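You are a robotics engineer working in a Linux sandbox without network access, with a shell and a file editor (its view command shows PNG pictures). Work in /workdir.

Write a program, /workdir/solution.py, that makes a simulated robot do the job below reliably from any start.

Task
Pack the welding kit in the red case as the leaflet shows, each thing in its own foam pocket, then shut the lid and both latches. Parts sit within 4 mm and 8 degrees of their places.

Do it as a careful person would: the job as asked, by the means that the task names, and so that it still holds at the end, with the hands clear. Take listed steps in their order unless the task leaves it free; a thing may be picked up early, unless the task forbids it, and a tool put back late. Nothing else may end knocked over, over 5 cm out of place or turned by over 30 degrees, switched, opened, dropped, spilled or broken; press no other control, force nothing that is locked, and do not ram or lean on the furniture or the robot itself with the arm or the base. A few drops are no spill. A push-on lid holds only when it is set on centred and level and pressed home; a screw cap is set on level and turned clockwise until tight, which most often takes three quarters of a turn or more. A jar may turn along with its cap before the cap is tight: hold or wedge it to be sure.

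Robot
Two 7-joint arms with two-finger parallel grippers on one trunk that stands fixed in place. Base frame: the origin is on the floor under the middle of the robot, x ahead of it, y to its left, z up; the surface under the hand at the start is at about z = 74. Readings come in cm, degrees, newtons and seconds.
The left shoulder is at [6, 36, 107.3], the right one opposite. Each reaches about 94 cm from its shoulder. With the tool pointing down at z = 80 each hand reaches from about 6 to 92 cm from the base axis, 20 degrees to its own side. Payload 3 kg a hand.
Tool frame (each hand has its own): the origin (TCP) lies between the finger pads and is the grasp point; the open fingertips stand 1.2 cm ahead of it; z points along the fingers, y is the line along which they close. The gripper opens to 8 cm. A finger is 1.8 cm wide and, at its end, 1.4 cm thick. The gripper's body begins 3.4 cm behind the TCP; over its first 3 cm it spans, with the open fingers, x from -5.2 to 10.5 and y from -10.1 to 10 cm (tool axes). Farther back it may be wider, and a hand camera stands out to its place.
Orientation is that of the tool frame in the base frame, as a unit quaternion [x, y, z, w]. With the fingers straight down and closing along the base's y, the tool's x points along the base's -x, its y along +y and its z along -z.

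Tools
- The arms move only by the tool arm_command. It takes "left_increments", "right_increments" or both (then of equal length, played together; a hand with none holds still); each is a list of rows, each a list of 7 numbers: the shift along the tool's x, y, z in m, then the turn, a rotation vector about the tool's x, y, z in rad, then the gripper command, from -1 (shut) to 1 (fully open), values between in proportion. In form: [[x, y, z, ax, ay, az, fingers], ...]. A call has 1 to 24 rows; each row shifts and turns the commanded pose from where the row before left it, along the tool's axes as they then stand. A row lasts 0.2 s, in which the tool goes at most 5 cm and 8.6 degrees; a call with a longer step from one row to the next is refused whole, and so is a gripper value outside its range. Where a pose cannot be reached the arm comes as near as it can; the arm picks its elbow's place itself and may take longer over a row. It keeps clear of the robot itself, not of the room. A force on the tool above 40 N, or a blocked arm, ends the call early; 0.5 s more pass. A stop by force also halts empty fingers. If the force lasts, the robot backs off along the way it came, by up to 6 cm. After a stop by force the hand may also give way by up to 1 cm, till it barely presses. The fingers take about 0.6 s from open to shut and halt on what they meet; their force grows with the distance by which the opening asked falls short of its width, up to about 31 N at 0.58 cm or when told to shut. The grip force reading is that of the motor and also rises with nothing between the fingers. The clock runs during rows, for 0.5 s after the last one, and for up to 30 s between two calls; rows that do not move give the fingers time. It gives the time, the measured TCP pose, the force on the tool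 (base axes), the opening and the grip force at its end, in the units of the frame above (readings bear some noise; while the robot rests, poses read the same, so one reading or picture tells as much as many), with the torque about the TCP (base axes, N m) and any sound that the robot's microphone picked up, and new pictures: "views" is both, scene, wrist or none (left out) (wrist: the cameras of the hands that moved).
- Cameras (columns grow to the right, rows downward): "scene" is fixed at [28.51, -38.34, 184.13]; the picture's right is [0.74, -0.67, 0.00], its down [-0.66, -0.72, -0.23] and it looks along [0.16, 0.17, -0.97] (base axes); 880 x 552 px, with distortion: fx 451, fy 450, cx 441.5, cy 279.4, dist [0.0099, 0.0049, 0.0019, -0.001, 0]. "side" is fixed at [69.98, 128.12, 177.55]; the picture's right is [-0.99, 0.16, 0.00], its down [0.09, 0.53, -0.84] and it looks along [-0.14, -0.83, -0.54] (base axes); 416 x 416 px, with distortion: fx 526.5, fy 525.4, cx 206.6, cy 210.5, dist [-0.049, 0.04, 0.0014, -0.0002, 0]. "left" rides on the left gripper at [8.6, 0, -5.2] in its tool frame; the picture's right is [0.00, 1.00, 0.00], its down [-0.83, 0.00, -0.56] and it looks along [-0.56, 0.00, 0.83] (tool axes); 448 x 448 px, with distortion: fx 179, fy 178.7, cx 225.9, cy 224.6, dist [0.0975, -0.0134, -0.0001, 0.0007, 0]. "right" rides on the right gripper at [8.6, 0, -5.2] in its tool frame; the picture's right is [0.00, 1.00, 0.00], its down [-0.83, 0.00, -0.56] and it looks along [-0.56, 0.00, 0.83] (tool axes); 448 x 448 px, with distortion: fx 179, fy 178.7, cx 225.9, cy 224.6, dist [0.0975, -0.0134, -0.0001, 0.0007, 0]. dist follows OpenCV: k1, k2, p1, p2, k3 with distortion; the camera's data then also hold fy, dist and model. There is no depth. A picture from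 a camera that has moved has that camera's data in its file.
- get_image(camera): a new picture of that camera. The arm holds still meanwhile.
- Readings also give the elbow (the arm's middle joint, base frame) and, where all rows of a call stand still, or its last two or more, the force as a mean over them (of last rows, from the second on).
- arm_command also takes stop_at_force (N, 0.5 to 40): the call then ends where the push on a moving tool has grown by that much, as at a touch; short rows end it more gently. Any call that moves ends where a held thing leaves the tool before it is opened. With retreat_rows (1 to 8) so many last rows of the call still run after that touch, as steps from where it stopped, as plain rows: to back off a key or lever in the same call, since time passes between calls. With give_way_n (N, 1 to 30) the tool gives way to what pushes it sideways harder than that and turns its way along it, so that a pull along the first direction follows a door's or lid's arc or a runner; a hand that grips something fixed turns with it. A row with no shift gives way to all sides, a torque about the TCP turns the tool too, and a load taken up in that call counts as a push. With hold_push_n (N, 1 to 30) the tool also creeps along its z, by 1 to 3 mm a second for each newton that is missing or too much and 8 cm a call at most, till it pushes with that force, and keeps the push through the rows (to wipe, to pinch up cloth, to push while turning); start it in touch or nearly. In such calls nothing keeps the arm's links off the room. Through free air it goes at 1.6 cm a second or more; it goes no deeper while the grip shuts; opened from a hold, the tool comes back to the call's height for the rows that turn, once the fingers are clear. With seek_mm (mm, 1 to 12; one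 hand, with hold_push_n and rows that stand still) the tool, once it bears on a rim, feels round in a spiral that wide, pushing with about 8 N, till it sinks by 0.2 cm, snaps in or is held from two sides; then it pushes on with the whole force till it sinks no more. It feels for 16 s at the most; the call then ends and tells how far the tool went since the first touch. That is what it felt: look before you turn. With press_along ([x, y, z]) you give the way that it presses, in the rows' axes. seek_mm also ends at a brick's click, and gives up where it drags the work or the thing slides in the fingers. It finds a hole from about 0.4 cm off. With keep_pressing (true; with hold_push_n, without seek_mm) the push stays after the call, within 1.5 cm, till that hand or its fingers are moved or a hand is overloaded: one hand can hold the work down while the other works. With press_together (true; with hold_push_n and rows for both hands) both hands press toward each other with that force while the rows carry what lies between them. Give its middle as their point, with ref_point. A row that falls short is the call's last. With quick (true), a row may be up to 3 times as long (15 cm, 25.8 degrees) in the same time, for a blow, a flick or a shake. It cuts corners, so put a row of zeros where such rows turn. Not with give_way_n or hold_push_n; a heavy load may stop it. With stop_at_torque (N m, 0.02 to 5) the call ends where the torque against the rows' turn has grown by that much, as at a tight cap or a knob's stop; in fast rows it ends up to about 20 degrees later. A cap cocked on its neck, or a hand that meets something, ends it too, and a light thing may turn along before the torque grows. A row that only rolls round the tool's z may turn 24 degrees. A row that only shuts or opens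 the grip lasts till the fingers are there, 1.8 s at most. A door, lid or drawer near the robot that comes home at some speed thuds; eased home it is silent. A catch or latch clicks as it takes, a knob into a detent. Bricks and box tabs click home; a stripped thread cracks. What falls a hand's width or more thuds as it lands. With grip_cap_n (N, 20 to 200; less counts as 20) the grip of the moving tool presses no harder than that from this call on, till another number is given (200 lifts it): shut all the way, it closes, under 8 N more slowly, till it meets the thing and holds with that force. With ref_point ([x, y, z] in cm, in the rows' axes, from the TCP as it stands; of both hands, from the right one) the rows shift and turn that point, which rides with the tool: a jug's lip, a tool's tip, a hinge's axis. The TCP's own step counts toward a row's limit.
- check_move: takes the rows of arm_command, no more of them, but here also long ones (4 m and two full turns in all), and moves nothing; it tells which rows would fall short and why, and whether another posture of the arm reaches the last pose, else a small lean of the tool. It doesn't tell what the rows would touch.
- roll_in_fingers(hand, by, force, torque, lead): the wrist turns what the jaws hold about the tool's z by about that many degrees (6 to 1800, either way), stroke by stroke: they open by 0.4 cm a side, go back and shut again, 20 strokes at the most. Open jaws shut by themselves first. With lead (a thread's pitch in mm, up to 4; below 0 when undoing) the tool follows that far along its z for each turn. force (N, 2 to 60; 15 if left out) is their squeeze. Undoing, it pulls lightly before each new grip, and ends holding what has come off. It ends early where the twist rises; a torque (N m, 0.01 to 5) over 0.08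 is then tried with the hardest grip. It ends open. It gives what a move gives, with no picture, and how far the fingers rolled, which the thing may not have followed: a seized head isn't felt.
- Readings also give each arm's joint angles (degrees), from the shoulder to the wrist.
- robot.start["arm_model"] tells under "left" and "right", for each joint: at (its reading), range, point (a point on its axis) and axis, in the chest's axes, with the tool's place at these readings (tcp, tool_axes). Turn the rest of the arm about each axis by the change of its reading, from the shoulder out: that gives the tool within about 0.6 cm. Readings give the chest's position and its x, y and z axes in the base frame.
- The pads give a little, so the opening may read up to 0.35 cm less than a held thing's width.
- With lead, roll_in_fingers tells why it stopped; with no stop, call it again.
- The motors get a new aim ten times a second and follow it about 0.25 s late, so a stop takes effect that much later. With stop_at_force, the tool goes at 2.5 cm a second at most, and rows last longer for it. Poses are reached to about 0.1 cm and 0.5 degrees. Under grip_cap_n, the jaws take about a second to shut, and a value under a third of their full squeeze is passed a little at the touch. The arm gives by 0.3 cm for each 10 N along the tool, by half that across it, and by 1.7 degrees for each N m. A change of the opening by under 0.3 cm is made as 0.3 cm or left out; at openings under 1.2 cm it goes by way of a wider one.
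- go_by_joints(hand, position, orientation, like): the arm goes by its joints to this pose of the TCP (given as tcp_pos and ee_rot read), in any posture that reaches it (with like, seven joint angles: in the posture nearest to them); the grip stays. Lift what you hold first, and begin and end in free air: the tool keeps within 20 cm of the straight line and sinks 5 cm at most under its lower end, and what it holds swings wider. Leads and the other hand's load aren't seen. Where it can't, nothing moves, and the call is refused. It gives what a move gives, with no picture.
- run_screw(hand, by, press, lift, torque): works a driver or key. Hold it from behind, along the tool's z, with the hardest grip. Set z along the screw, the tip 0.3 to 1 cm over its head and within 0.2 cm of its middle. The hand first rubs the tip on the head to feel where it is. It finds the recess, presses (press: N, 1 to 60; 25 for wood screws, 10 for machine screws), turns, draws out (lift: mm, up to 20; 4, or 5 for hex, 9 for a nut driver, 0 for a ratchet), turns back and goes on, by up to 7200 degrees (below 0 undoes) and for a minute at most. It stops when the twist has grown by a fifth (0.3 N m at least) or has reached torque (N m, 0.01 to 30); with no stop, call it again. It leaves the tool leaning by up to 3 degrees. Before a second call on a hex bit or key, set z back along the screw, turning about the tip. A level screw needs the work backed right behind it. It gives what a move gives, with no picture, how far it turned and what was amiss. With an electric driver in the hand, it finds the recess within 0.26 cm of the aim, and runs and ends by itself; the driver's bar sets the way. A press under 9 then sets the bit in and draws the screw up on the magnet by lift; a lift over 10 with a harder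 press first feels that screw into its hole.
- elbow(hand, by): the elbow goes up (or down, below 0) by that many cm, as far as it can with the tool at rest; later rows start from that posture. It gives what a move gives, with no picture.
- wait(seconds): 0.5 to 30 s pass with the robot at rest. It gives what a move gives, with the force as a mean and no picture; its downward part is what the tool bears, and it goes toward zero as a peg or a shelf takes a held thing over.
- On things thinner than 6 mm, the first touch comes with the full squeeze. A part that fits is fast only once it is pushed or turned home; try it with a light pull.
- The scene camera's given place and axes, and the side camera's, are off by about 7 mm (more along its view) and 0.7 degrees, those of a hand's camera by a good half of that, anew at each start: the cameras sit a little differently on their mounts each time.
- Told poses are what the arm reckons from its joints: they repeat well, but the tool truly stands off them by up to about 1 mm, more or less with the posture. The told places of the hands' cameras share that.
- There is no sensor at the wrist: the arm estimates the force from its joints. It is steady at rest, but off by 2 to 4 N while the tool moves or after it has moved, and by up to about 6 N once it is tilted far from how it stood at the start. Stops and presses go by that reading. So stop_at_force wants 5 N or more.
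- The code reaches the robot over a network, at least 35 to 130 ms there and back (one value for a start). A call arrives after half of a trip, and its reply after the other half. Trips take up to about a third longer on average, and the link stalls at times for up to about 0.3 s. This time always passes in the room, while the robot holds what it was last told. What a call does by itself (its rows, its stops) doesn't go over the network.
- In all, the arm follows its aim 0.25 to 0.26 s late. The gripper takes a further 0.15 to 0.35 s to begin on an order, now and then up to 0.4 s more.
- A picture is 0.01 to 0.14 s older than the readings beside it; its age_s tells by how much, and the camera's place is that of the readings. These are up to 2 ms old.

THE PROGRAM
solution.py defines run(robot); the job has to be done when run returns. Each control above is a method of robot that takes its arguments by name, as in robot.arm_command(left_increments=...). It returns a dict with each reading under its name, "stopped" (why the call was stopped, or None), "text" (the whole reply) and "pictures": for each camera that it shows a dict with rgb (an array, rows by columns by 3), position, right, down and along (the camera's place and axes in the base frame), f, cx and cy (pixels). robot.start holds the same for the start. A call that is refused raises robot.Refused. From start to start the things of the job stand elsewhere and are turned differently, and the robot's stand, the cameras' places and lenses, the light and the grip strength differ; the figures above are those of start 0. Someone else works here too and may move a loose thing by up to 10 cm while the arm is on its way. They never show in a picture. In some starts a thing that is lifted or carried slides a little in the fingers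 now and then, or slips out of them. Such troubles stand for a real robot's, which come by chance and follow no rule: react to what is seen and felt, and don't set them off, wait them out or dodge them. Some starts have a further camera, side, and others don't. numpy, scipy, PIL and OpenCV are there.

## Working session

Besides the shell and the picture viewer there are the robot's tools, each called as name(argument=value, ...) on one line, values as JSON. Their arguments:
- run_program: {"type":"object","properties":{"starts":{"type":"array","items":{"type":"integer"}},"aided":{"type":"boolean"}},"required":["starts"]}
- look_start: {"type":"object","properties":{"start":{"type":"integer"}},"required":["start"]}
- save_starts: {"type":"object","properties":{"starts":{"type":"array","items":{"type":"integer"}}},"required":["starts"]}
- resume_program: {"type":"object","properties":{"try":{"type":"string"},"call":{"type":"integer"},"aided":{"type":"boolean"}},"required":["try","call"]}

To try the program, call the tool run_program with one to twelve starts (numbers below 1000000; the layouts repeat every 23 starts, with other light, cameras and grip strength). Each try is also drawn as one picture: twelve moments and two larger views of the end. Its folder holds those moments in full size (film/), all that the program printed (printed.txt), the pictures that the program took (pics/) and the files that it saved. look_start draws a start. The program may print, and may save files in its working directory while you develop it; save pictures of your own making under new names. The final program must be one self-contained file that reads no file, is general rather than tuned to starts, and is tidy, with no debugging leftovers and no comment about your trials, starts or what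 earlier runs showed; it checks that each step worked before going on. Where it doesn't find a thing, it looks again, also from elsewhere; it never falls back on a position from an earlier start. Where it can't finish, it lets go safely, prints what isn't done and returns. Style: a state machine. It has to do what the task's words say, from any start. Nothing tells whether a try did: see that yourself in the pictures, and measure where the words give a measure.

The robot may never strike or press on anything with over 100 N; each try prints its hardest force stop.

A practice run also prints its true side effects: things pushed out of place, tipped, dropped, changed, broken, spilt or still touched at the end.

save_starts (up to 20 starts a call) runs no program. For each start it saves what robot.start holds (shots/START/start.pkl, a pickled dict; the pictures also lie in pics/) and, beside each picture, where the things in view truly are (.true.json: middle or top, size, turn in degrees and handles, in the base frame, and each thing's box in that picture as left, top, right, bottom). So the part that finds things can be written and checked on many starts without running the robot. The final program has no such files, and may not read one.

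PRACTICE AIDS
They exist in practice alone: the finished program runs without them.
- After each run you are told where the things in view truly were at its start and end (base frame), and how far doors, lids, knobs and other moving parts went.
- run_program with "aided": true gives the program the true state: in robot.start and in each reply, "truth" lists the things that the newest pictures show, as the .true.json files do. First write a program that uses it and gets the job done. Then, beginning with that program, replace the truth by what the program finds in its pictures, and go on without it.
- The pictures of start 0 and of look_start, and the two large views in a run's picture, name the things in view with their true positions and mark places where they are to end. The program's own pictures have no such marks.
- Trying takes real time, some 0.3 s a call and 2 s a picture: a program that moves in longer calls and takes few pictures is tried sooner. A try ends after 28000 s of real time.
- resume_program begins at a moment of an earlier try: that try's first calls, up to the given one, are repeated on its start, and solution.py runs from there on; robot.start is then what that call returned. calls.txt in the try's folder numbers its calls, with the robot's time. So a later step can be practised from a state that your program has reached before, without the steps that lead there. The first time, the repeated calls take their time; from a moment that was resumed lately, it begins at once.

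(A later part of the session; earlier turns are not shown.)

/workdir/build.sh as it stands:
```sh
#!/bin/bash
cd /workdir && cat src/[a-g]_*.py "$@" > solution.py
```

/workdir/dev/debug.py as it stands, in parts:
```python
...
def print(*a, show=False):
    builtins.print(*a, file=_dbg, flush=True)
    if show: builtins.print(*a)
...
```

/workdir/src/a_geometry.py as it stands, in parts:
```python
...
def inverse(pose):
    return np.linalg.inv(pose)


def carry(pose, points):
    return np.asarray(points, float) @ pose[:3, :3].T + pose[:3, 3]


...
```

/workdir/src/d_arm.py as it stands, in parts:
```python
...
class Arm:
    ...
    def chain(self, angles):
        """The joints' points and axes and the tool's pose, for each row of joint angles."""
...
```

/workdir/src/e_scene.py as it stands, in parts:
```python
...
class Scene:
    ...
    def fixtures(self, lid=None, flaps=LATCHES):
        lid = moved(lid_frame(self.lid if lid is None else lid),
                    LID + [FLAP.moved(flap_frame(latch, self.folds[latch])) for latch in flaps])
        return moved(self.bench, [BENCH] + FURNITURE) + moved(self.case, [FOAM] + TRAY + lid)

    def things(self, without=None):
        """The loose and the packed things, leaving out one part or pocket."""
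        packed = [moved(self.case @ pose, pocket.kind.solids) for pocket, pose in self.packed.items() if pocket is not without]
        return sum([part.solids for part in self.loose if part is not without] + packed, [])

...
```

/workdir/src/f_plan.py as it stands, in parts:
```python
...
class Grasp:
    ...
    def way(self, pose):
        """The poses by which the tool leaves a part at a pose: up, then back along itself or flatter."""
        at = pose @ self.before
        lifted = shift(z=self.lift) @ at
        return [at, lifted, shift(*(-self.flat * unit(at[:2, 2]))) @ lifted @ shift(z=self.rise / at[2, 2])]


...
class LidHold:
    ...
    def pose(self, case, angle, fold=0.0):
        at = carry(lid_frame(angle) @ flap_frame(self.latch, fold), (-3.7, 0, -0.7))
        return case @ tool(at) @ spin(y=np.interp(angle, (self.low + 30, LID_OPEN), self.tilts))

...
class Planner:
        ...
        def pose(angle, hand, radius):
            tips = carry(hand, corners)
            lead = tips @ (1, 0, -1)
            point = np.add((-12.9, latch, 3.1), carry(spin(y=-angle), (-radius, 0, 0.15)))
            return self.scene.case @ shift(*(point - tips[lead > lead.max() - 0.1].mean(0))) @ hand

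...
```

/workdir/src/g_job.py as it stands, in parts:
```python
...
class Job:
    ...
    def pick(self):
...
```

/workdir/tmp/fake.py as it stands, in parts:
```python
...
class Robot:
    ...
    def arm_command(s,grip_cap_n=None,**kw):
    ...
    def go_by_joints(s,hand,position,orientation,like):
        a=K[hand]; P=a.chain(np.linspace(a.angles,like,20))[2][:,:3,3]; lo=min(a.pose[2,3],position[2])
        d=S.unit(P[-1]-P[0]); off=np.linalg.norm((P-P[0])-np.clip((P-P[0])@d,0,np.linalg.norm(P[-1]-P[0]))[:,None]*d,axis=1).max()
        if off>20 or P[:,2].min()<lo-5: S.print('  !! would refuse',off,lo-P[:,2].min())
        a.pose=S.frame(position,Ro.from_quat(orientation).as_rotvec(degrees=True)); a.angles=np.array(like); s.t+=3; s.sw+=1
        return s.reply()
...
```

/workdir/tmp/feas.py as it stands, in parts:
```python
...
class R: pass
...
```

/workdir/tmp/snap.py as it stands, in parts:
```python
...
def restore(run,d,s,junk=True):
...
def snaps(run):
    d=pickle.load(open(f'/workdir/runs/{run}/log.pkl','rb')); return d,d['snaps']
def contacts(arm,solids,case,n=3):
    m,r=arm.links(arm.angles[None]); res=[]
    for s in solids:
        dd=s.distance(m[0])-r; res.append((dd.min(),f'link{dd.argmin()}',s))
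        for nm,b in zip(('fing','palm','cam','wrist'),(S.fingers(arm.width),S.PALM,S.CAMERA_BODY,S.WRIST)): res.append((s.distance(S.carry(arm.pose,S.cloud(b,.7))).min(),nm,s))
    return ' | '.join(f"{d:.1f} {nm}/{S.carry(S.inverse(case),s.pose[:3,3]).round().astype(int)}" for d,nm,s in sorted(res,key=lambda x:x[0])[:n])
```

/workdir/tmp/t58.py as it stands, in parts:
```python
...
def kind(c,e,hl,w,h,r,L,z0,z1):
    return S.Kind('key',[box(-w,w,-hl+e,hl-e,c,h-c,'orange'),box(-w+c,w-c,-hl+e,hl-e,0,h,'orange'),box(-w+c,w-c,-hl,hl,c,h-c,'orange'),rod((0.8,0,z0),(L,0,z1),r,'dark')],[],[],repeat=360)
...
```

```bash
cd /workdir && cat tmp/snap.py; cat src/f_plan.py
```

```text
from why import *
KINDS={k.name:k for k in S.KIT+[S.BLOCK]}
def restore(run,d,s,junk=True):
    k=int(run.split('start')[1])%23; r=R(); r.start=pickle.load(open(f'/workdir/shots/{k}/start.pkl','rb')); arms=[S.Arm(r,'right'),S.Arm(r,'left')]
    sc=S.Scene(s['case']); sc.bench=s['bench']; sc.lid=s['lid']; sc.folds=dict(s['folds'])
    sc.loose=[S.Part(KINDS[n],p,staged=st) for n,p,st in s['loose'] if n in KINDS]
    if junk: sc.loose+=[S.Part(S.Kind('junk',[S.disc(2,0,4)],[],[]),p) for n,p,st in s['loose'] if n=='junk']
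    sc.packed={S.POCKETS[i]:p for i,p in s['packed'].items()}
    for a,(p,q,w) in zip(arms,s['arms']): a.pose=a.aim=p; a.angles=q; a.width=a.opening=w
    arms[0].make_way(s['bench'][1,3])
    return sc,arms,S.Planner(sc,arms)
def snaps(run):
    d=pickle.load(open(f'/workdir/runs/{run}/log.pkl','rb')); return d,d['snaps']
def contacts(arm,solids,case,n=3):
    m,r=arm.links(arm.angles[None]); res=[]
    for s in solids:
        dd=s.distance(m[0])-r; res.append((dd.min(),f'link{dd.argmin()}',s))
        for nm,b in zip(('fing','palm','cam','wrist'),(S.fingers(arm.width),S.PALM,S.CAMERA_BODY,S.WRIST)): res.append((s.distance(S.carry(arm.pose,S.cloud(b,.7))).min(),nm,s))
    return ' | '.join(f"{d:.1f} {nm}/{S.carry(S.inverse(case),s.pose[:3,3]).round().astype(int)}" for d,nm,s in sorted(res,key=lambda x:x[0])[:n])


# ---------------------------------------------------------------------------- planning

TILTS = (0, -8, 8, -15, 15, -22, 22, -28, 28, -34, 34, -40, 40, 46, 52, 58)
BODY_CORNERS, FINGER_CORNERS = cloud(PALM + CAMERA_BODY + WRIST, 20), cloud(fingers(0), 20)


@dataclass(eq=False)
class Grasp:
    """The tool's frame in a part's, before the fingers close and after. A plain one is fit for packing."""
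    before: np.ndarray
    after: np.ndarray
    width: float
    span: float
    cost: float = 0.0
    lift: float = 0.5
    rise: float = 4.5
    flat: float = 0.0
    plain: bool = True

    def load(self, kind):
        return Load(kind, inverse(self.after), self.width)

    def way(self, pose):
        """The poses by which the tool leaves a part at a pose: up, then back along itself or flatter."""
        at = pose @ self.before
        lifted = shift(z=self.lift) @ at
        return [at, lifted, shift(*(-self.flat * unit(at[:2, 2]))) @ lifted @ shift(z=self.rise / at[2, 2])]


@lru_cache(None)
def tilted_tool(tilt, sink):
    """A tilted tool with its tips at height 0, centred on their lowest stretch; and how long that is."""
    pad = np.array([(x, 0, z) for x in np.linspace(-0.9, 0.9, 19) for z in np.linspace(-1.2, FINGERTIP, 25)])
    tilted = tool((0, 0, 0)) @ spin(y=tilt)
    x, _, z = carry(tilted, pad).T
    sunk = x[z < z.min() + sink]
    return shift(-(sunk.min() + sunk.max()) / 2, 0, -z.min()) @ tilted, np.ptp(sunk)


@lru_cache(None)
def grasps(kind):
    """All the ways to take a part of this kind, the best first."""
    result = []
    for grip, tilt in itertools.product(kind.grips, TILTS):
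        tilted, sunk = tilted_tool(tilt, min(1.3, kind.height - grip.at[2]))
        variants = ([(0, 0, 0)] + [(skew, 0, 0) for skew in grip.skews] + [(0, lean, 0) for lean in grip.leans]
                    + [(0, 0, offset) for offset in grip.offsets])
        for skew, lean, offset in variants:
            span = (grip.width + sunk * abs(np.sin(np.radians(skew)))) / np.cos(np.radians(skew))
            rise = max(0.0, (span / 2 + 2) * abs(np.sin(np.radians(lean))) + 0.2 - grip.at[2])
            cost = (0.08 * (abs(tilt) + abs(skew)) + 0.3 * abs(lean) + 6 * abs(offset) + 0.6 * np.hypot(*grip.at[:2])
                    + 3 * max(0.0, grip.at[2] + 1.2 - kind.height))
            for yaw in grip.yaws if span + 0.6 < FULL_OPENING else ():
                before, after = (frame(np.add(grip.at, (0, 0, rise)), (0, 0, yaw + off))
                                 @ frame((offset, 0, 0), (lean, 0, 0)) @ tilted for off in (skew, 0))
                if not skew or distance(kind.solids, carry(before, cloud(fingers(span + 0.6), 0.5))).min() > 0.05:
                    grasp = Grasp(before, after, grip.width, span, cost + 3 * bool(yaw % 15), 1.6 if skew else 0.5,
                                  plain=abs(tilt) <= 28 and not (skew or lean or offset or yaw % 15))
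                    result += [grasp] + [replace(grasp, cost=grasp.cost + 1, rise=2.3 - grasp.lift, flat=flat, plain=False)
                                         for flat in (0, 2.5) if tilt >= 15]
    return sorted(result, key=lambda grasp: grasp.cost)


@lru_cache(None)
def presses(kind):
    """All the ways to press on a part of this kind with the shut fingers."""
    result = []
    for top, yaw, tilt in itertools.product(kind.tops, range(0, 360, 15), (0, 15, 28, 40, 46, 52)):
        pose = frame(np.subtract(top, (0, 0, 0.2)), (0, 0, yaw)) @ tilted_tool(tilt, 0.05)[0]
        result.append(Grasp(pose, pose, 0, 0, 0.08 * tilt + 0.4 * np.hypot(*top[:2]), 0.8, 0.2, tilt / 25, False))
    return result


def rests(load):
    """The ways to set a load down, the best first: a cost, how many regrasps follow, and its direction that is up."""
    kind = load.kind
    sways = [sway for sway in (0, -7, 7, -14, 14, -20, 20) if abs(sway) <= kind.sway]
    ups = np.vstack([kind.ups @ (spin(y=sway) @ load.pose)[:3, :3].T for sway in sways])
    lowest = np.minimum((BODY_CORNERS @ ups.T).min(0) - 0.3, (FINGER_CORNERS @ ups.T).min(0))
    clear = (lowest > (carry(load.pose, kind.shell) @ ups.T).min(0) + 0.1) & (ups[:, 2] < -0.47) & (np.abs(ups[:, 1]) < 0.3)
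    ways = [(25 * regrasps + 0.4 * abs(sway), regrasps, up) for (sway, regrasps), up
            in zip(itertools.product(sways, (0, 1, 1, 2, 2, 2)), ups @ load.pose[:3, :3])]
    return sorted(itertools.compress(ways, clear), key=lambda way: way[0])


def tumbled_grasps(kind, pose, most=2):
    """The ways to take a part that lies in any way, after which at most so many regrasps stand it up."""
    result = []
    for core in moved(pose, kind.cores):
        shell = core.shell(0.3)
        for (normal, section), sink in itertools.product(core.sections(), (1.2, 0.8, 0.5, 0.3)):
            rise, tips = np.degrees(np.arcsin(np.clip(normal[2], -1, 1))), section[:, 2].max() - sink
            middle = section[section[:, 2] > tips].mean(0)
            for lean in {0, int(np.clip(rise, -12, 12))} if abs(rise) < (20 if core.round else 46) else ():
                across = frame(middle, (0, 0, bearing(normal) - 90)) @ spin(x=lean)
                aligned = frame(middle, turn_between(normal, across[:3, 1])) @ shift(*-middle) @ pose
                if not kind.repeat:
                    by_ends = abs(normal @ pose[:3, 2]) > 0.5
                    aligned = aligned @ spin(z=bearing(aligned[2]) if by_ends else bearing(normal @ pose[:3, :3]) - 90)
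                cost = (0.25 * abs(rise - lean) + 0.3 * abs(lean) + 5 * (1.2 - sink)
                        + 0.6 * np.linalg.norm(middle - carry(pose, kind.middle)))
                for tilt, offset in [*zip(TILTS, itertools.repeat(0)), *itertools.product((0, -15, 15, 28), (-0.55, 0.55))]:
                    at = across @ shift(offset, 0, tips - middle[2]) @ tilted_tool(tilt, sink)[0]
                    result.append(Grasp(inverse(pose) @ at, inverse(aligned) @ at, np.ptp(shell @ normal),
                                        np.ptp(shell @ across[:3, 1]), cost + 0.08 * abs(tilt) + 6 * abs(offset), 1.8, plain=False))
    rooms = Arm.hand_room(np.array([grasp.before for grasp in result]), kind.solids, [grasp.span + 0.6 for grasp in result])
    ways = [(grasp, rests(grasp.load(kind))) for grasp in itertools.compress(result, rooms > 0.05)]
    return sorted((replace(grasp, cost=grasp.cost + rest[0][0]) for grasp, rest in ways if rest and rest[0][1] <= most),
                  key=lambda grasp: grasp.cost)


def grasps_of(part):
    return tumbled_grasps(part.kind, part.pose) if part.fallen else grasps(part.kind)


def plain_grasps(kind):
    return [grasp for grasp in grasps(kind) if grasp.plain]


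def held(load):
    """The grasp in which a load is."""
    return Grasp(inverse(load.pose), inverse(load.pose), load.width, load.width)


@dataclass(frozen=True)
class LidHold:
    """An arm holds the lid by a latch's lip, with a tilt that changes from low to open.

    The flap folds as the lid is raised and unfolds as it is lowered, so that it twists less in the fingers.
    """
    arm: Arm
    latch: float
    tilts: tuple
    low: float
    FOLD, UPRIGHT = 35, 12

    def pose(self, case, angle, fold=0.0):
        at = carry(lid_frame(angle) @ flap_frame(self.latch, fold), (-3.7, 0, -0.7))
        return case @ tool(at) @ spin(y=np.interp(angle, (self.low + 30, LID_OPEN), self.tilts))

    def swing(self, start, end, fold, step=2.5):
        """The lid's angles and the flap's folds on the way from start to end."""
        angles = np.linspace(start, end, int(abs(end - start) / step) + 2)
        return list(zip(angles, np.clip(fold + angles - start, 0, self.FOLD)))

    def unfolding(self, case):
        """The poses through which the shut fingertips stand the open lid's flap upright."""
        hinge = (lid_frame(LID_OPEN) @ flap_frame(self.latch, 0))[:3, 3]
        arc = [carry(spin(y=angle), (-4.4, 0, 0)) - (0, 0, 1) for angle in np.linspace(10, 83, 8)]
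        return [case @ tool(hinge + corner) @ spin(y=self.tilts[1]) @ shift(0.9, 0, -FINGERTIP)
                for corner in [(-5.2, 0, 7), (-5.2, 0, 0), *arc, (-3, 0, 7)]]

    @property
    def firm(self):
        return abs(self.arm.width - 3.0) < 0.4


@dataclass
class Pick:
    """A planned pick. With a pull, the shut fingers only press on the part and draw it that far."""
    arm: Arm
    part: Part
    grasp: Grasp
    opening: float
    hold: LidHold = None
    direct: bool = False
    pull: np.ndarray = None


class Router:
    """Finds the postures through which an arm can swing, as it is now, without touching."""

    LEVERS = np.array([1.1, 1.1, 0.9, 0.8, 0.35, 0.35, 0.18])
    WANTED, LEAST = 0.9, 0.45

    def __init__(self, arm, solids, hazard, chance):
        self.arm, self.solids, self.hazard, self.chance = arm, solids, hazard, chance

    def room(self, angles, enough=1.2):
        arm = self.arm
        return arm.room_in(np.array(angles), self.solids, max(arm.opening, arm.width), arm.load, enough)

    def lengths(self, a, b):
        return np.linalg.norm((a - b) * self.LEVERS, axis=-1)

    def route(self, goal):
        """The stops on the way to the goal, as poses and postures."""
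        (end,), (reachable,) = self.arm.postures([goal])
        reachable = reachable and self.room([end])[0] > -0.1
        path = reachable and self.connect(self.arm.angles, end)
        for height in (11, 24) if self.arm.load else (24,):
            if reachable and not path:
                out, back = self.escape(self.arm.angles, height), self.escape(end, height)
                middle = self.connect(out[-1], back[-1])
                path = middle and self.shorten(out[:-1] + middle + back[-2::-1])
        if not path:
            raise NoWay(f"the {self.arm.side} arm has no clear way")
        legs = [np.abs(b - a).max() / 25 if self.arm.load else self.lengths(a, b) / 45 for a, b in zip(path, path[1:])]
        stops = np.vstack([np.linspace(a, b, 2 + int(count))[1:] for a, b, count in zip(path, path[1:], legs)])
        return list(zip([*self.arm.chain(stops)[2][:-1], goal], stops))

    def clear(self, a, b, rooms, wanted):
        """Whether a leg keeps the wanted room, or near its ends about the rooms that they have."""
        gone = np.linspace(0, self.lengths(a, b), 3 + int(self.lengths(a, b) / 1.2))
        needed = [np.maximum(room - 0.15, np.minimum(0.1, room - 0.15 + 0.1 * way))
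                  for room, way in zip(rooms, (gone, gone[::-1]))]
        return (self.room(np.linspace(a, b, len(gone))) >= np.minimum(wanted, np.min(needed, 0))).all()

    def vias(self, ends):
        """Poses above and behind the ends of a way and, for a load, on the level round about."""
        vias = [pose @ shift(z=-back) for pose in ends for back in (7, 15)]
        vias += [shift(*(-back * unit(pose[:2, 2])), up) @ pose for pose in ends for back, up in ((4, 0), (8, 2), (14, 7))]
        for pose, facing, up, back in itertools.product(ends, ends, (4, 10, 20), (0, 14)):
            vias.append(shift(*(pose[:3, 3] - facing[:3, 3] + (-back, 0, up))) @ facing)
        if self.arm.load:
            start, end = (ends @ self.arm.load.pose)[:, :3, 3]
            spots = plane_points(shift(*end[:2]), *[np.arange(-64, 65, 8)] * 2, max(start[2], end[2])).reshape(-1, 3)
            detours = cdist(spots, [start, end]).sum(1) - np.linalg.norm(end - start)
            for spot in spots[(detours < 22) & (self.hazard(spots) < 2)]:
                vias += [shift(*(spot - start)) @ ends[0], shift(*(spot - end)) @ ends[1]]
        return vias

    def costs(self, nodes):
        """The cost of each leg: its length and, for a load, the harm that a fall on it would do."""
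        costs = self.lengths(nodes[:, None], nodes) + 4
        if self.arm.load:
            a, b = np.triu_indices(len(nodes), 1)
            ways = np.linspace(nodes[a], nodes[b], 6).reshape(-1, 7)
            places = (self.arm.chain(ways)[2] @ self.arm.load.pose)[:, :3, 3].reshape(6, -1, 3)
            harm = self.hazard((places[1:] + places[:-1]) / 2) * np.linalg.norm(np.diff(places, axis=0), axis=-1)
            costs[a, b] = costs[b, a] = costs[a, b] + harm.sum(0)
        return costs

    def connect(self, start, end):
        """The cheapest clear path from one posture to another; legs are checked as they are needed."""
        angles, reachable = self.arm.postures(self.vias(self.arm.chain(np.array([start, end]))[2]))
        nodes = np.vstack([start, end, angles[reachable & (self.room(angles) > 0.5)]])
        rooms, costs, checked = self.room(nodes), self.costs(nodes), set()
        for _ in range(150 + len(nodes)):
            before, path = dijkstra(costs, indices=1, return_predecessors=True)[1], [0]
            if before[0] < 0:
                break
            while path[-1] != 1:
                path.append(before[path[-1]])
            for a, b in set(zip(path, path[1:])) - checked:
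                if not self.clear(nodes[a], nodes[b], rooms[[a, b]], self.WANTED):
                    costs[a, b] = costs[b, a] = 0
                    break
                checked.add((a, b))
            else:
                return list(nodes[path])
        return None

    def random_steps(self, angles):
        """For each posture a short step of the joints that shifts and turns the tool about a few axes."""
        shape = (len(angles), 6)
        twists = self.chance.uniform(-1, 1, shape) * (self.chance.random(shape) < 0.55) * (3.5, 3.5, 3.5, 6, 6, 10)
        return (twists[:, None] @ np.linalg.pinv(self.arm.slopes(angles)[1], 0.02))[:, 0]

    def escape(self, start, height):
        """Short steps from a posture out into the open: through roomy ones, upward, and away from those tried."""
< truncated lines 283-392 >
...en(turns))
        costs, heights = np.full(len(seats), np.inf), np.zeros(len(seats))
        untried = arm.room(shift(z=kind.depth + self.PLACE_HOVER) @ seats, solids, openings) > margin + 0.4
        for height in np.arange(0, kind.depth - margin - 0.1, 0.1):
            if untried.any():
                rooms = arm.room(shift(z=height) @ seats[untried], solids, openings[untried], enough=0.3)
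                costs[untried] = np.where(rooms > margin / 2, 4 * height + 5 * (0.3 - rooms), np.inf)
                heights[untried] = height
                untried &= np.isinf(costs)
        costs += self.jitter(len(seats)) + [0.004 * apart(seat, tool(seat[:3, 3]))[1] for seat in seats]
        return [(costs[row].min(), shift(z=heights[row][costs[row].argmin()]) @ turns[costs[row].argmin()])
                for row in same.reshape(len(options), -1)]

    def pickups(self, arm, kind, options, pose, solids):
        """For each grasp: the cost of taking a part at a pose with it, and how wide to open for that."""
        ways = np.array([grasp.way(pose) for grasp in options])
        ways = np.concatenate([ways, (ways[:, 1:2] + ways[:, 2:]) / 2], 1)
        spans, margins = np.array([(grasp.span, 0.1 if grasp.plain else 0.03) for grasp in options]).T
        costs, openings = np.full(len(ways), np.inf), np.zeros(len(ways))
        free = np.clip(kind.skin.clearance(solids, pose[None], 1)[0] - 0.05, -0.3, 0.2)
        needed = (-np.inf if has_fallen(pose) else free, free, free, free)
        for play in (1.2, 0.6):
            chosen = np.flatnonzero(np.isinf(costs) & (spans + play <= FULL_OPENING))
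            least = np.full(len(ways), 0.4)
            for stage, extra in enumerate((0, 0, 0.5, 0)):
                rooms = arm.room(ways[chosen, stage], solids, spans[chosen] + play, enough=0.4 + extra)
                carried = ways[chosen, stage] @ np.reshape([inverse(options[k].after) for k in chosen], (-1, 4, 4))
                least[chosen] = np.minimum(least[chosen], rooms - extra)
                chosen = chosen[(rooms > margins[chosen]) & (kind.skin.clearance(solids, carried, 0.3) > needed[stage])]
            costs[chosen] = [options[k].cost + 8 * (0.4 - least[k]) + 2 * (1.2 - play) for k in chosen]
            openings[chosen] = spans[chosen] + play
        for k in np.flatnonzero(np.isfinite(costs)):
            at = ways[k, 0]
            costs[k] += 0.004 * apart(at, tool(at[:3, 3]))[1] + 0.04 * np.linalg.norm(at[:3, 3] - arm.shoulder)
        return costs + self.jitter(len(ways)), openings

    def picks(self, part, options, holds, pose=None):
        """The ways to take a part with these grasps while the lid is held so, each with its cost."""
        result = []
        for hold in filter(None, holds) if self.scene.behind_lid(part) else holds:
            for arm in [self.other(hold.arm)] if hold else self.arms:
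                solids, enough = self.obstacles(arm, hold, part), len(result) + 30
                for batch in (options[first:first + 800] for first in range(0, len(options), 800)):
                    if len(result) < enough:
                        costs, openings = self.pickups(arm, part.kind, batch, part.pose if pose is None else pose, solids)
                        result += [(costs[k], Pick(arm, part, batch[k], openings[k], hold))
                                   for k in np.flatnonzero(np.isfinite(costs))]
        return sorted(result, key=lambda way: way[0])

    def direct_pick(self, part, pocket):
        """The best pick after which the part can go straight into its pocket."""
        ways, totals = self.picks(part, plain_grasps(part.kind), [None]), []
        for arm in self.arms:
            own = [(cost, pick) for cost, pick in ways if pick.arm is arm]
            if own:
                packings = self.insertions(arm, [pick.grasp for _, pick in own], pocket)
                totals += [(cost + more, pick) for (cost, pick), (more, _) in zip(own, packings) if np.isfinite(more)]
        return replace(min(totals, key=lambda way: way[0])[1], direct=True) if totals else None

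    def holds(self, hold):
        """The lid as it is now, left open, and held by any other arm."""
        others = [other for other in self.lid_holds() if not hold or other.arm is not hold.arm]
        return [hold] + [None] * bool(hold) + others

    def staged_pick(self, part, holds):
        """The best pick after which the part can be set down where it is easy to take."""
        ways = self.picks(part, grasps_of(part), holds)
        ways.sort(key=lambda way: way[0] + 3 * (way[1].hold is not holds[0]))
        for _, pick in ways[:3] + ways[3::len(ways) // 4 + 1]:
            if self.resting_place(pick.arm, pick.grasp.load(part.kind), part.pose, pick.hold, part) is not None:
                return pick
        return None

    def pull(self, part, holds):
        """The shortest way to draw a part along the bench to where it can be picked."""
        kind = part.kind
        starts = self.picks(part, presses(kind), holds) if kind.tops else []
        options = list({pick.grasp: None for _, pick in starts})
        around = self.scene.fixtures(LID_OPEN)[1:] + self.scene.things(part)
        for length in (4, 7, 10) if starts else ():
            ways = []
            for yaw in kind.pulls:
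                step = (part.pose @ spin(z=yaw))[:3, 0] * length
                poses = np.array([shift(*step * share) @ part.pose for share in np.linspace(0, 1, length + 1)])
                rooms = kind.skin.clearance(around, poses, 0.5)
                if rooms.min() > rooms[0] - 0.1 and self.scene.on_bench(poses[-1]):
                    ends = {(pick.arm, pick.hold, pick.grasp): cost for cost, pick in self.picks(part, options, holds, poses[-1])}
                    drags = [(cost + ends[pick.arm, pick.hold, pick.grasp], pick) for cost, pick in starts
                             if (pick.arm, pick.hold, pick.grasp) in ends]
                    after = drags and self.picks(part, grasps(kind), holds, poses[-1])
                    if len(after) > 3:
                        cost, pick = min(drags, key=lambda way: way[0])
                        ways.append((cost + 2 * after[3][0], replace(pick, opening=0, pull=step)))
            if ways:
                return min(ways, key=lambda way: way[0])[1]
        return None

    def pick(self, part, pocket, hold=None):
        """The best way to get a part: straight into its pocket, else by a resting place, else by a pull."""
        if part.fallen:
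            return self.staged_pick(part, self.holds(hold))
        return (self.direct_pick(part, pocket) or self.staged_pick(part, self.holds(hold))
                or self.pull(part, self.holds(hold)))

    def fetch(self, hold):
        """While the lid is held low: a pick of any part that cannot be taken with the lid open."""
        parts = [part for part in self.scene.loose if part.kind.grips and not part.staged
                 and carry(inverse(self.scene.case), part.pose[:3, 3])[0] > HINGE[0]]
        parts.sort(key=lambda part: (not part.views, KIT.index(part.kind)))
        return next(filter(None, (self.staged_pick(part, [hold]) for part in parts
                                  if not self.picks(part, grasps_of(part), [None]))), None)

    def clear_up(self, part, hold):
        """A pick that takes a near neighbour of a part away."""
        gaps = {other: distance(other.solids, carry(part.pose, part.kind.shell)).min()
                for other in self.scene.loose if other is not part and other.kind.grips}
        near = sorted((other for other in gaps if gaps[other] < 5), key=gaps.get)
        return next(filter(None, (self.staged_pick(other, self.holds(hold)) for other in near)), None)

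    def spots(self, arm, load, up, near, hold=None, without=None):
        """Frames on the bench in which the load can be let go with its direction up turned up, the best first."""
        scene, kind = self.scene, load.kind
        spots = plane_points(scene.bench, np.arange(-18, 25, 2.0), np.arange(-42, 48, 2.0), -FOAM_HEIGHT).reshape(-1, 3)
        things = scene.fixtures(LID_OPEN)[1:] + scene.things(without)
        spots = spots[distance(things, spots + (0, 0, 1.5)) > 3]
        turns = np.array([spin(z=yaw) @ kind.laid(np.eye(4), up) for yaw in range(0, 360, 15 if kind.repeat else 45)])
        poses = (np.array([shift(x, y) for x, y, _ in spots]).reshape(-1, 1, 4, 4) @ turns).reshape(-1, 4, 4)
        bounds = moved(scene.bench, [box(-40, -20.6, -60, 150, -5, 5), box(10, 48, -27, 27, -5, 5), box(-40, 48, 46, 90, -5, 5)])
        rooms = Skin(cloud(kind.solids, 1.5), 3).clearance(things + bounds, poses, 4 if up[2] > 0.99 else 7)
        costs = (0.04 * np.linalg.norm((poses - near)[:, :3, 3], axis=1) - rooms + self.jitter(len(poses))
                 + 0.2 * np.maximum(carry(inverse(scene.bench), poses[:, :3, 3])[:, 0] - 13, 0))
        poses = poses[[k for k in np.argsort(costs) if rooms[k] > 1.0]]
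        solids = self.obstacles(arm, hold, without)
        for first in range(0, len(poses), 200):
            batch = poses[first:first + 200]
            batch = batch[arm.room(batch @ inverse(load.pose), solids, load.width + 1.2) > 0.1]
            yield from (pose for pose in batch[::len(batch) // 5 + 1]
                        if np.isfinite(self.pickups(arm, kind, [held(load)], pose, solids)[0][0]))

    def resting_place(self, arm, load, near, hold=None, without=None):
        """A frame in which the load can be let go, to be packed from there or else turned further upright."""
        kind, later = load.kind, self.scene.fixtures(LID_OPEN) + self.scene.things(without)
        for _, regrasps, up in rests(load)[:1]:
            if regrasps:
                next_grasps = dict.fromkeys(self.arms, tumbled_grasps(
                    kind, kind.settled(kind.laid(np.eye(4), up)), regrasps - 1)[:100])
            else:
                pocket, options = next(pocket for pocket in self.scene.empty_pockets() if pocket.kind is kind), plain_grasps(kind)
                next_grasps = {hand: [grasp for grasp, (cost, _) in zip(options, self.insertions(hand, options, pocket, 0.12, without))
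                                      if np.isfinite(cost)] for hand in self.arms}
            for pose in self.spots(arm, load, up, near, hold, without):
                if any(np.isfinite(self.pickups(hand, kind, choice, kind.settled(pose), later)[0]).sum() > 1
                       for hand, choice in next_grasps.items() if choice):
                    return pose
        return None

    def any_place(self, arm):
        """A frame in which an arm can let go of its load, whatever is to follow."""
        for _, _, up in rests(arm.load):
            for pose in self.spots(arm, arm.load, up, arm.pose):
                return pose
        raise NoWay(f"there is no place to set the {arm.load.kind.name} down")

    def lid_holds(self, lows=(12, 20, 30)):
        """For each arm that can, its best way of taking the lid down to one of these angles."""
        scene, holds = self.scene, []
        for arm in self.arms:
            choices = itertools.product(lows, LATCHES, (0, -15, 15, 30), (-10, -25, -40, -55))
            others = scene.things() + self.other(arm).solids(self.other(arm).parking)
            for low, latch, *tilts in sorted(choices, key=lambda c: (
                    2 * c[0] - 1.5 * c[1] * np.sign(arm.shoulder[1]) + 0.4 * abs(c[2]) + 0.2 * abs(c[3]))):
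                hold = LidHold(arm, latch, tuple(tilts), low)
                stages = hold.swing(LID_OPEN, low, 0, 25) + hold.swing(low, LID_OPEN, 0, 25)[1:]
                poses = [hold.pose(scene.case, *stage) for stage in stages]
                around = [poses[end] @ shift(z=-4) for end in (0, -1)] + (hold.unfolding(scene.case) if low else [])
                if arm.postures(poses + around)[1].all() and all(
                        arm.room(pose, scene.fixtures(angle, []) + others, 5)[0] > 0.3
                        for pose, (angle, _) in zip(poses, stages)):
                    holds.append(hold)
                    break
        return holds

    def shutting_hold(self):
        holds = self.lid_holds((0,))
        if not holds:
            raise NoWay("no arm can take the lid all the way down")
        return holds[int(self.whim) % len(holds)]

    def touch(self, pocket):
        """An arm, a pose and an opening with which the fingertips rest on top of a packed part, if there are any."""
        kind, seat = pocket.kind, level(self.scene.case, FOAM_TOP) @ self.scene.packed[pocket]
        grip = kind.grips[0]
        top, opening = kind.tops[0] if kind.tops else (0, 0, kind.height), max(0.0, grip.width - 2)
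        poses = np.array([seat @ frame(top, (0, 0, yaw)) @ tilted_tool(tilt, 0.05)[0]
                          for tilt in TILTS[:9] for yaw in grip.yaws])
        ways = []
        for arm in self.arms:
            solids = self.obstacles(arm, None, pocket)
            good = np.all([arm.room(shift(z=up) @ poses, solids, opening) > 0.05 for up in (0, 4)], axis=0)
            ways += [(slant(pose) + 0.1 * apart(pose, arm.aim)[0], arm, pose) for pose in poses[good]]
        return (*min(ways, key=lambda way: way[0])[1:], opening) if ways else None

    def latch_push(self, latch):
        """An arm and the poses through which its shut fingertips fold a latch down, leaning as they must."""
        corners = np.array([(x, y, FINGERTIP) for x in (-0.9, 0.9) for y in (-1.4, 1.4)])
        angles, leans = np.array([-50, *range(-10, 91, 10)]), np.array([-15, -9, -4, 3, 10, 18, 26, 34])

        def pose(angle, hand, radius):
            tips = carry(hand, corners)
            lead = tips @ (1, 0, -1)
            point = np.add((-12.9, latch, 3.1), carry(spin(y=-angle), (-radius, 0, 0.15)))
            return self.scene.case @ shift(*(point - tips[lead > lead.max() - 0.1].mean(0))) @ hand

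        for radius, aside in itertools.product((2.8, 2.4), (0, 14, 21, 27, 33, 39)):
            ways = []
            for arm, yaw, side in itertools.product(self.arms, (0, 180, -15, 15, 165, 195), {aside, -aside}):
                hand = tool((0, 0, 0), yaw, (side, 0, 0))
                poses = np.array([[pose(angle, spin(y=lean) @ hand, radius) for lean in leans] for angle in angles])
                solids = self.scene.fixtures(0, []) + self.other(arm).solids(self.other(arm).parking)
                good = (arm.room(poses, solids, 0).reshape(poses.shape[:2]) > 0.05) & (leans < 87 - angles[:, None])
                chosen = good.argmax(1)
                arc = list(poses[np.arange(len(angles)), chosen])
                if good.any(1).all() and np.ptp(arm.postures(arc)[0][:, 6]) < 120:
                    ways.append((leans[chosen].max() + abs((yaw + 90) % 180 - 90) + 0.01 * yaw + 9 * self.jitter(1)[0], arm, arc))
            if ways:
                return min(ways, key=lambda way: way[0])[1:]
        raise NoWay("no arm reaches the latch")
```

```bash
cd /workdir && ls runs/032_start8 runs/032_start8/film | head -50; sed -n '120,135p' runs/032_start8/calls.txt | cut -c1-400
```

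```text
runs/032_start8:
calls.txt
debug.txt
film
film.png
log.pkl
pics
printed.txt
solution.py

runs/032_start8/film:
00_0s.png
01_26s.png
02_51s.png
03_73s.png
04_99s.png
05_153s.png
06_200s.png
07_252s.png
08_314s.png
09_389s.png
10_482s.png
11_582s.png
120 226.8 s arm_command
121 235.2 s go_by_joints
122 237.0 s go_by_joints
123 239.4 s go_by_joints
124 241.7 s go_by_joints
125 244.1 s go_by_joints
126 244.9 s arm_command
127 251.6 s arm_command
128 254.7 s go_by_joints
129 256.2 s go_by_joints
130 258.0 s arm_command
131 258.8 s arm_command
132 261.4 s go_by_joints
133 263.4 s go_by_joints
134 265.3 s go_by_joints
135 267.3 s go_by_joints
```

```bash
cd /workdir && sed -n 280,395p src/f_plan.py
```

```text
            crowding += nearness(nodes, nodes[order[:3]])
            tried = np.vstack([tried, nodes[order[:3]]])
            if good.any():
                nodes, parents = np.vstack([nodes, ends[good]]), parents + list(sources[good])
                rooms, heights = np.r_[rooms, found[good]], np.r_[heights, arm.chain(ends[good])[2][:, 2, 3]]
                crowding = np.r_[crowding, nearness(ends[good], tried)]
        path = [order[0]]
        while path[-1]:
            path.append(parents[path[-1]])
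        return list(nodes[path[::-1]])

    def shorten(self, path):
        """Leaves out the stops that can be cut off with hardly less room."""
        rooms, kept = self.room(path), [0]
        while kept[-1] < len(path) - 1:
            a = kept[-1]
            kept.append(next((b for b in range(len(path) - 1, a + 1, -1) if self.clear(
                path[a], path[b], rooms[[a, b]], min(self.WANTED, rooms[a + 1:b].min() - 0.05))), a + 1))
        return [path[k] for k in kept]


class Planner:
    """Finds routes, viewpoints, grasps and resting places that the arms can take without touching."""

    PLACE_HOVER = 4.3
    RELEASE = 0.4

    def __init__(self, scene, arms):
        self.scene, self.arms = scene, arms
        self.chance = np.random.default_rng(0)
        self.whim = 0.0

    def other(self, arm):
        return self.arms[arm is self.arms[0]]

    def jitter(self, count):
        """Random costs, so that a step that has failed is planned differently."""
        return self.whim * self.chance.random(count)

    def obstacles(self, arm, hold=None, without=None, lid=LID_OPEN):
        """What is in an arm's way while the other one holds the lid, or is parked with the lid at that angle."""
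        other = self.other(arm)
        pose = hold.pose(self.scene.case, hold.low) if hold else other.parking
        return self.scene.fixtures(hold.low if hold else lid) + self.scene.things(without) + other.solids(pose)

    def obstacles_now(self, arm):
        return self.scene.fixtures() + self.scene.things() + self.other(arm).solids()

    def route(self, arm, goal):
        """A way that also stays above any small thing that has not been seen yet."""
        bench, *solids = self.obstacles_now(arm)
        lowest = arm.hand_room(np.array([arm.aim, goal]), [bench], arm.opening, arm.load, 5).min()
        solids.append(bench.moved(shift(z=np.clip(lowest - 1.2, 0, 3.5))))
        return Router(arm, solids, self.scene.hazard, self.chance).route(goal)

    def retreat(self, arm):
        """The roomiest pose a little way up or back from where an arm has stopped."""
        back = -unit(arm.pose[:3, 2] * (1, 1, 0))
        poses = [shift(*(back * far + (0, 0, up))) @ arm.pose for far, up in ((0, 3), (2, 2), (3, 0), (0, 1), (0, 0))]
        return poses[arm.room(poses, self.obstacles_now(arm), arm.width, arm.load).argmax()]

    def viewpoint(self, arms, target, far, hold=None, facing=None, oblique=0.0):
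        """An arm and a pose from which its camera sees a point from about so far and so oblique."""
        poses, costs = [], []
        for yaw, tilt, up, scale in itertools.product(range(0, 360, 30), (0, 20, -20), (0, 17, 34), (1, 1.35, 1.8)):
            pose = tool((0, 0, 0), yaw) @ spin(y=tilt)
            way = (pose @ spin(y=up - CAMERA_SLANT))[:3, 2]
            poses.append(shift(*(target - way * far * scale - pose[:3, :3] @ CAMERA_AT)) @ pose)
            costs.append(abs(CAMERA_SLANT - up - tilt - oblique) + 0.6 * abs(tilt) + 0.2 * up + 60 * (scale - 1))
        best = (np.inf, None, None)
        for arm in arms:
            solids = self.obstacles(arm, hold, lid=self.scene.lid)
            totals = (np.array(costs) + 10 * self.jitter(len(costs)) + 0.3 * np.linalg.norm(target - arm.shoulder)
                      + [0.15 * apart(pose, arm.aim if facing is None else facing)[1] for pose in poses])
            for batch in np.array_split(np.argsort(totals), 9):
                rooms = arm.room([poses[k] for k in batch], solids, FULL_OPENING)
                good = [k for k, room in zip(batch, rooms) if room > 1.2 and poses[k][2, 3] > BENCH_HEIGHT + 6
                        and not hidden(solids, carry(poses[k], CAMERA_AT), target[None] + (0, 0, 1), 0, 0.75).any()]
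                if good:
                    best = min(best, (totals[good[0]], arm, poses[good[0]]), key=lambda option: option[0])
                    break
        if best[1] is None:
            raise NoWay("no camera gets a view of that place")
        return best[1:]

    def insertions(self, arm, options, pocket, margin=0.1, without=None):
        """For each grasp: the cost of packing with it, and the part's frame in the pocket's as it is let go."""
        kind = pocket.kind
        solids = self.obstacles(arm, None, without)
        turns = [spin(z=yaw) for yaw in np.arange(0, 360, kind.repeat or 15)]
        seats = np.array([[self.scene.case @ pocket.pose @ turn @ grasp.after for turn in turns] for grasp in options])
        seats, same = np.unique(np.round(seats.reshape(-1, 4, 4), 6) + 0.0, axis=0, return_inverse=True)
        openings = np.zeros(len(seats))
        openings[same.ravel()] = np.repeat([grasp.width + self.RELEASE for grasp in options], len(turns))
        costs, heights = np.full(len(seats), np.inf), np.zeros(len(seats))
        untried = arm.room(shift(z=kind.depth + self.PLACE_HOVER) @ seats, solids, openings) > margin + 0.4
        for height in np.arange(0, kind.depth - margin - 0.1, 0.1):
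            if untried.any():
                rooms = arm.room(shift(z=height) @ seats[untried], solids, openings[untried], enough=0.3)
                costs[untried] = np.where(rooms > margin / 2, 4 * height + 5 * (0.3 - rooms), np.inf)
                heights[untried] = height
                untried &= np.isinf(costs)
        costs += self.jitter(len(seats)) + [0.004 * apart(seat, tool(seat[:3, 3]))[1] for seat in seats]
        return [(costs[row].min(), shift(z=heights[row][costs[row].argmin()]) @ turns[costs[row].argmin()])
                for row in same.reshape(len(options), -1)]

    def pickups(self, arm, kind, options, pose, solids):
        """For each grasp: the cost of taking a part at a pose with it, and how wide to open for that."""
        ways = np.array([grasp.way(pose) for grasp in options])
        ways = np.concatenate([ways, (ways[:, 1:2] + ways[:, 2:]) / 2], 1)
        spans, margins = np.array([(grasp.span, 0.1 if grasp.plain else 0.03) for grasp in options]).T
        costs, openings = np.full(len(ways), np.inf), np.zeros(len(ways))
        free = np.clip(kind.skin.clearance(solids, pose[None], 1)[0] - 0.05, -0.3, 0.2)
        needed = (-np.inf if has_fallen(pose) else free, free, free, free)
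        for play in (1.2, 0.6):
            chosen = np.flatnonzero(np.isinf(costs) & (spans + play <= FULL_OPENING))
```

```bash
cd /workdir/tmp && cat > t90.py <<'E'
from snap import *
run='032_start8'
d,sn=snaps(run)
for s in sn: print(s['state'],s['call'],s['n'],[ (a[1].round(),a[2]) for a in s['arms']][1])
s=[s for s in sn if s['state']=='RECOVER'][0]
sc,arms,pl=restore(run,d,s)
a=arms[1]
print(S.carry(S.inverse(sc.case),a.pose[:3,3]), a.pose[:3,:3].round(2))
sol=sc.fixtures(105)+sc.things()
print(contacts(a,sol,sc.case,6))
print([(p.kind.name,S.carry(S.inverse(sc.case),p.pose[:3,3]).round(1)) for p in sc.loose])
E
python t90.py; cat ../runs/032_start8/printed.txt | head -20
```

```text
CHOOSE 70 26 (array([  14.,   48.,    0.,   72.,   -1.,   60., -166.]), 8.0)
CHOOSE 120 32 (array([ -0., -41.,   0., 126.,   0.,  95.,  -0.]), 8.0)
CHOOSE 126 33 (array([  16.,   42.,    1.,   94.,   -1.,   45., -192.]), 8.0)
RECOVER 129 33 (array([  22.,   53.,    0.,   79.,  -14.,   42., -111.]), 3.21)
CHOOSE 139 34 (array([ -0., -41.,   0., 126.,   0.,  95.,  -0.]), 3.21)
CHOOSE 165 37 (array([ 25.,  27.,  -1., 122.,  -7.,  38., -30.]), 2.97)
CHOOSE 224 43 (array([  0., -41.,  -0., 126.,  -0.,  95.,   0.]), 2.97)
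CHOOSE 270 49 (array([ 55.,  55.,   2.,  70.,  -3.,  56., -32.]), 2.56)
CHOOSE 325 55 (array([  0., -41.,  -0., 126.,   0.,  95.,   0.]), 2.56)
[19.6 28.6  3.5] [[ 0.8  0.6  0.1]
 [ 0.6 -0.8  0.1]
 [ 0.2  0.  -1. ]]
1.5 palm/[37 25  8] | 1.8 wrist/[17 19 12] | 1.8 wrist/[19  0 12] | 1.8 wrist/[37  0 17] | 2.0 palm/[17 19 12] | 2.0 palm/[19  0 12]
[('welder', array([ -4.8, -36.4,  -2.1])), ('wooden block', array([-10.3,  38.5,  -2.1])), ('tape measure', array([-13.6, -24.3,  -2.2])), ('stand foot', array([22.7, 30. , -2.2])), ('stand foot', array([ 3.1, 24.6, -2.2])), ('key', array([ 20.4, -31.9,  -2.2])), ('coupler', array([14.9, 40.8, -2.3])), ('coupler', array([ 6.7, 33.6, -2.3])), ('small cup die', array([-14.1,  44.9,  -2.1])), ('small nose die', array([13. , 33.1, -2.2])), ('large nose die', array([ 5.1, 40.6, -2.3])), ('medium cup die', array([17.2, 22.2, -2.2])), ('medium nose die', array([-5.1, 45.1, -2.2])), ('large cup die', array([-6.3, 25.7, -2.3])), ('bolt', array([-16.4,   4.4,  -2.2])), ('bolt', array([-16.6,  29. ,  -2.2])), ('bolt', array([-16.5,   8.6,  -2.2]))]
```

```bash
cd /workdir/tmp && cat > t91.py <<'E'
from snap import *
run='032_start8'
d,sn=snaps(run)
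s=sn[2]
sc,arms,pl=restore(run,d,s)
a=arms[1]
part=[p for p in sc.loose if p.kind is S.FOOT][0]
pocket=[p for p in S.POCKETS if p.kind is S.FOOT][0]
plan=pl.pick(part,pocket,None)
print(plan.arm.side,plan.opening,plan.direct)
a.opening=a.width=plan.opening
goal=plan.grasp.way(part.pose)[2]
print('goal',S.carry(S.inverse(sc.case),goal[:3,3]).round(1),goal[:3,:3].round(2))
route=pl.route(a,goal)
sol=sc.fixtures(105)+sc.things()
q0=a.angles
print(q0.round())
for p,q in route:
    print('stop',S.carry(S.inverse(sc.case),p[:3,3]).round(1),q.round())
    for t in np.linspace(0,1,9):
        a.angles=q0+(q-q0)*t; a.pose=a.chain(a.angles[None])[2][0]
        print('   ',a.angles.round(),S.carry(S.inverse(sc.case),a.pose[:3,3]).round(1),contacts(a,sol,sc.case,2))
    q0=q
E
python t91.py
```

```text
left 3.2 False
goal [20.  28.   2.6] [[ 0.8  0.6  0.2]
 [ 0.6 -0.8  0.2]
 [ 0.3  0.  -1. ]]
[  16.   42.    1.   94.   -1.   45. -192.]
stop [19.5 29.1  5.1] [  14.   49.    8.   88.   -9.   32. -120.]
    [  16.   42.    1.   94.   -1.   45. -192.] [15.3 34.4  6.9] 3.2 cam/[37 25  8] | 4.4 fing/[13 33  1]
    [  16.   43.    2.   93.   -2.   43. -183.] [15.9 33.7  6.6] 2.7 cam/[37 25  8] | 4.1 cam/[37  0 17]
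    [  16.   44.    3.   92.   -3.   42. -174.] [16.4 33.1  6.4] 3.1 cam/[37 25  8] | 3.6 palm/[17 19 12]
    [  15.   45.    4.   91.   -4.   40. -165.] [17.  32.4  6.1] 3.1 palm/[17 19 12] | 3.1 palm/[19  0 12]
    [  15.   45.    4.   91.   -5.   38. -156.] [17.5 31.8  5.9] 2.5 palm/[17 19 12] | 2.6 palm/[19  0 12]
    [  15.   46.    5.   90.   -6.   37. -147.] [18.  31.1  5.7] 1.8 palm/[17 19 12] | 1.8 palm/[19  0 12]
    [  14.   47.    6.   89.   -7.   35. -138.] [18.5 30.4  5.5] 1.3 palm/[19  0 12] | 1.3 palm/[17 19 12]
    [  14.   48.    7.   89.   -8.   33. -129.] [19.  29.7  5.3] 1.3 palm/[19  0 12] | 1.3 palm/[17 19 12]
    [  14.   49.    8.   88.   -9.   32. -120.] [19.5 29.1  5.1] 1.3 palm/[37 25  8] | 1.4 palm/[37  0 17]
stop [20.  28.   2.6] [  25.   55.   -3.   79.  -17.   40. -107.]
    [  14.   49.    8.   88.   -9.   32. -120.] [19.5 29.1  5.1] 1.3 palm/[37 25  8] | 1.4 palm/[37  0 17]
    [  15.   50.    6.   87.  -10.   33. -118.] [19.5 28.9  4.7] 1.3 palm/[37 25  8] | 1.4 palm/[37  0 17]
    [  17.   51.    5.   86.  -11.   34. -117.] [19.6 28.8  4.3] 1.4 palm/[37  0 17] | 1.4 palm/[37 25  8]
    [  18.   51.    4.   84.  -12.   35. -115.] [19.6 28.7  3.9] 1.5 palm/[37 25  8] | 1.5 palm/[37  0 17]
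    [  19.   52.    2.   83.  -13.   36. -114.] [19.7 28.5  3.6] 1.5 palm/[37 25  8] | 1.7 wrist/[17 19 12]
    [  21.   53.    1.   82.  -14.   37. -112.] [19.7 28.4  3.3] 1.6 palm/[37 25  8] | 1.6 wrist/[17 19 12]
    [  22.   54.   -0.   81.  -15.   38. -110.] [19.8 28.3  3. ] 1.5 wrist/[17 19 12] | 1.5 wrist/[19  0 12]
    [  24.   54.   -2.   80.  -16.   39. -109.] [19.9 28.1  2.8] 1.3 wrist/[17 19 12] | 1.3 wrist/[19  0 12]
    [  25.   55.   -3.   79.  -17.   40. -107.] [20.  28.   2.6] 1.1 wrist/[17 19 12] | 1.1 wrist/[19  0 12]
```

View /workdir/runs/032_start8/film/07_252s.png

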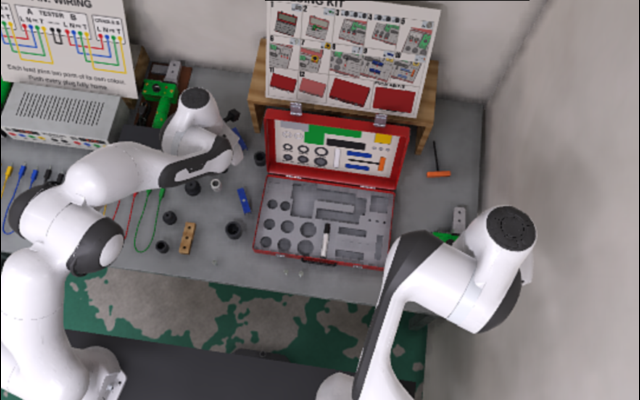

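```bash
cd /workdir && cat > solution.py <<'E'
import numpy as np, cv2
from scipy.spatial.transform import Rotation as R
def run(robot):
    s=robot.start
    print(s['left_tcp_pos'],s['left_joint angles'],s['left_contact_force'])
    r=robot.go_by_joints(hand='left',position=GOAL[0],orientation=GOAL[1],like=[25.,55,-3,79,-17,40,-107])
    print(r['text'][:900])
    for c in ('scene','side','left'):
        try: robot.get_image(camera=c)
        except Exception as e: print(c,e)
    r=robot.wait(seconds=1)
    for k in range(8):
        p=np.array(r['left_tcp_pos']); q=R.from_quat(r['left_ee_rot'])
        d=q.inv().apply(np.array(GOAL[0])-p)/100; t=(q.inv()*R.from_quat(GOAL[1])).as_rotvec()
        n=max(1,8-k)
        r=robot.arm_command(left_increments=[[*(d/n),*(t/n),-0.2]]+[[0,0,0,0,0,0,-0.2]]*3,stop_at_force=10)
        print(r['left_tcp_pos'],r['left_contact_force'],r['left_ft_torque'],r['left_joint angles'],r['stopped'])
    for c in ('scene','side','left'):
        try: robot.get_image(camera=c)
        except Exception as e: print(c,e)
E
cd tmp && cat >> t91.py <<'E'
from scipy.spatial.transform import Rotation
open('../solution.py','a').write(f"GOAL={[goal[:3,3].tolist(),Rotation.from_matrix(goal[:3,:3]).as_quat().tolist()]}\n")
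print(sc.case)
E
cp ../solution.py /tmp/probe.py; cd .. && ./build.sh dev/debug.py && cp solution.py /tmp/full.py && cd tmp && head -12 why.py
```

```text
from feas import *
def why(arm,pose,solids,opening,case):
    an,ok=arm.postures([pose])
    if not ok[0]:
        bad=[f"j{i+1}={a:.0f}" for i,a in enumerate(an[0]) if not arm.limits[i,0]<=a<=arm.limits[i,1]]; return 'reach '+' '.join(bad)
    m,r=arm.links(an); res=[]
    for s in solids:
        d=s.distance(m[0])-r-arm.ELBOW_PLAY; res.append((d.min(),f'link{d.argmin()}',s))
        for nm,(p,pad) in zip(('fing','palm','cam','wrist'),[(S.cloud(b,.7),p) for b,p in ((S.fingers(opening),0),(S.PALM,.3),(S.CAMERA_BODY,.3),(S.WRIST,.3))]): res.append((s.distance(S.carry(pose,p)).min()-pad,nm,s))
    d,nm,s=min(res,key=lambda x:x[0]); return f"{d:.1f} {nm}/{S.carry(S.inverse(case),s.pose[:3,3]).round().astype(int)}"
def prep(k,name,at,seed=0):
    sc,arms,pl=setup(k,seed)
```

```bash
cd /workdir/tmp && sed -i "s#'../solution.py'#'/tmp/probe.py'#" t91.py && python t91.py | tail -5 && cp /tmp/probe.py ../solution.py && tail -2 ../solution.py
```

```text
    [  25.   55.   -3.   79.  -17.   40. -107.] [20.  28.   2.6] 1.1 wrist/[17 19 12] | 1.1 wrist/[19  0 12]
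[[  1.   -0.   -0.   56.5]
 [  0.    1.   -0.  -19. ]
 [  0.    0.    1.   76.2]
 [  0.    0.    0.    1. ]]
        except Exception as e: print(c,e)
GOAL=[[76.34718118510696, 8.991522643673402, 78.84440791415277], [0.9400003814446227, 0.3152221687636182, 0.12375115109926753, -0.041471915865209354]]
```

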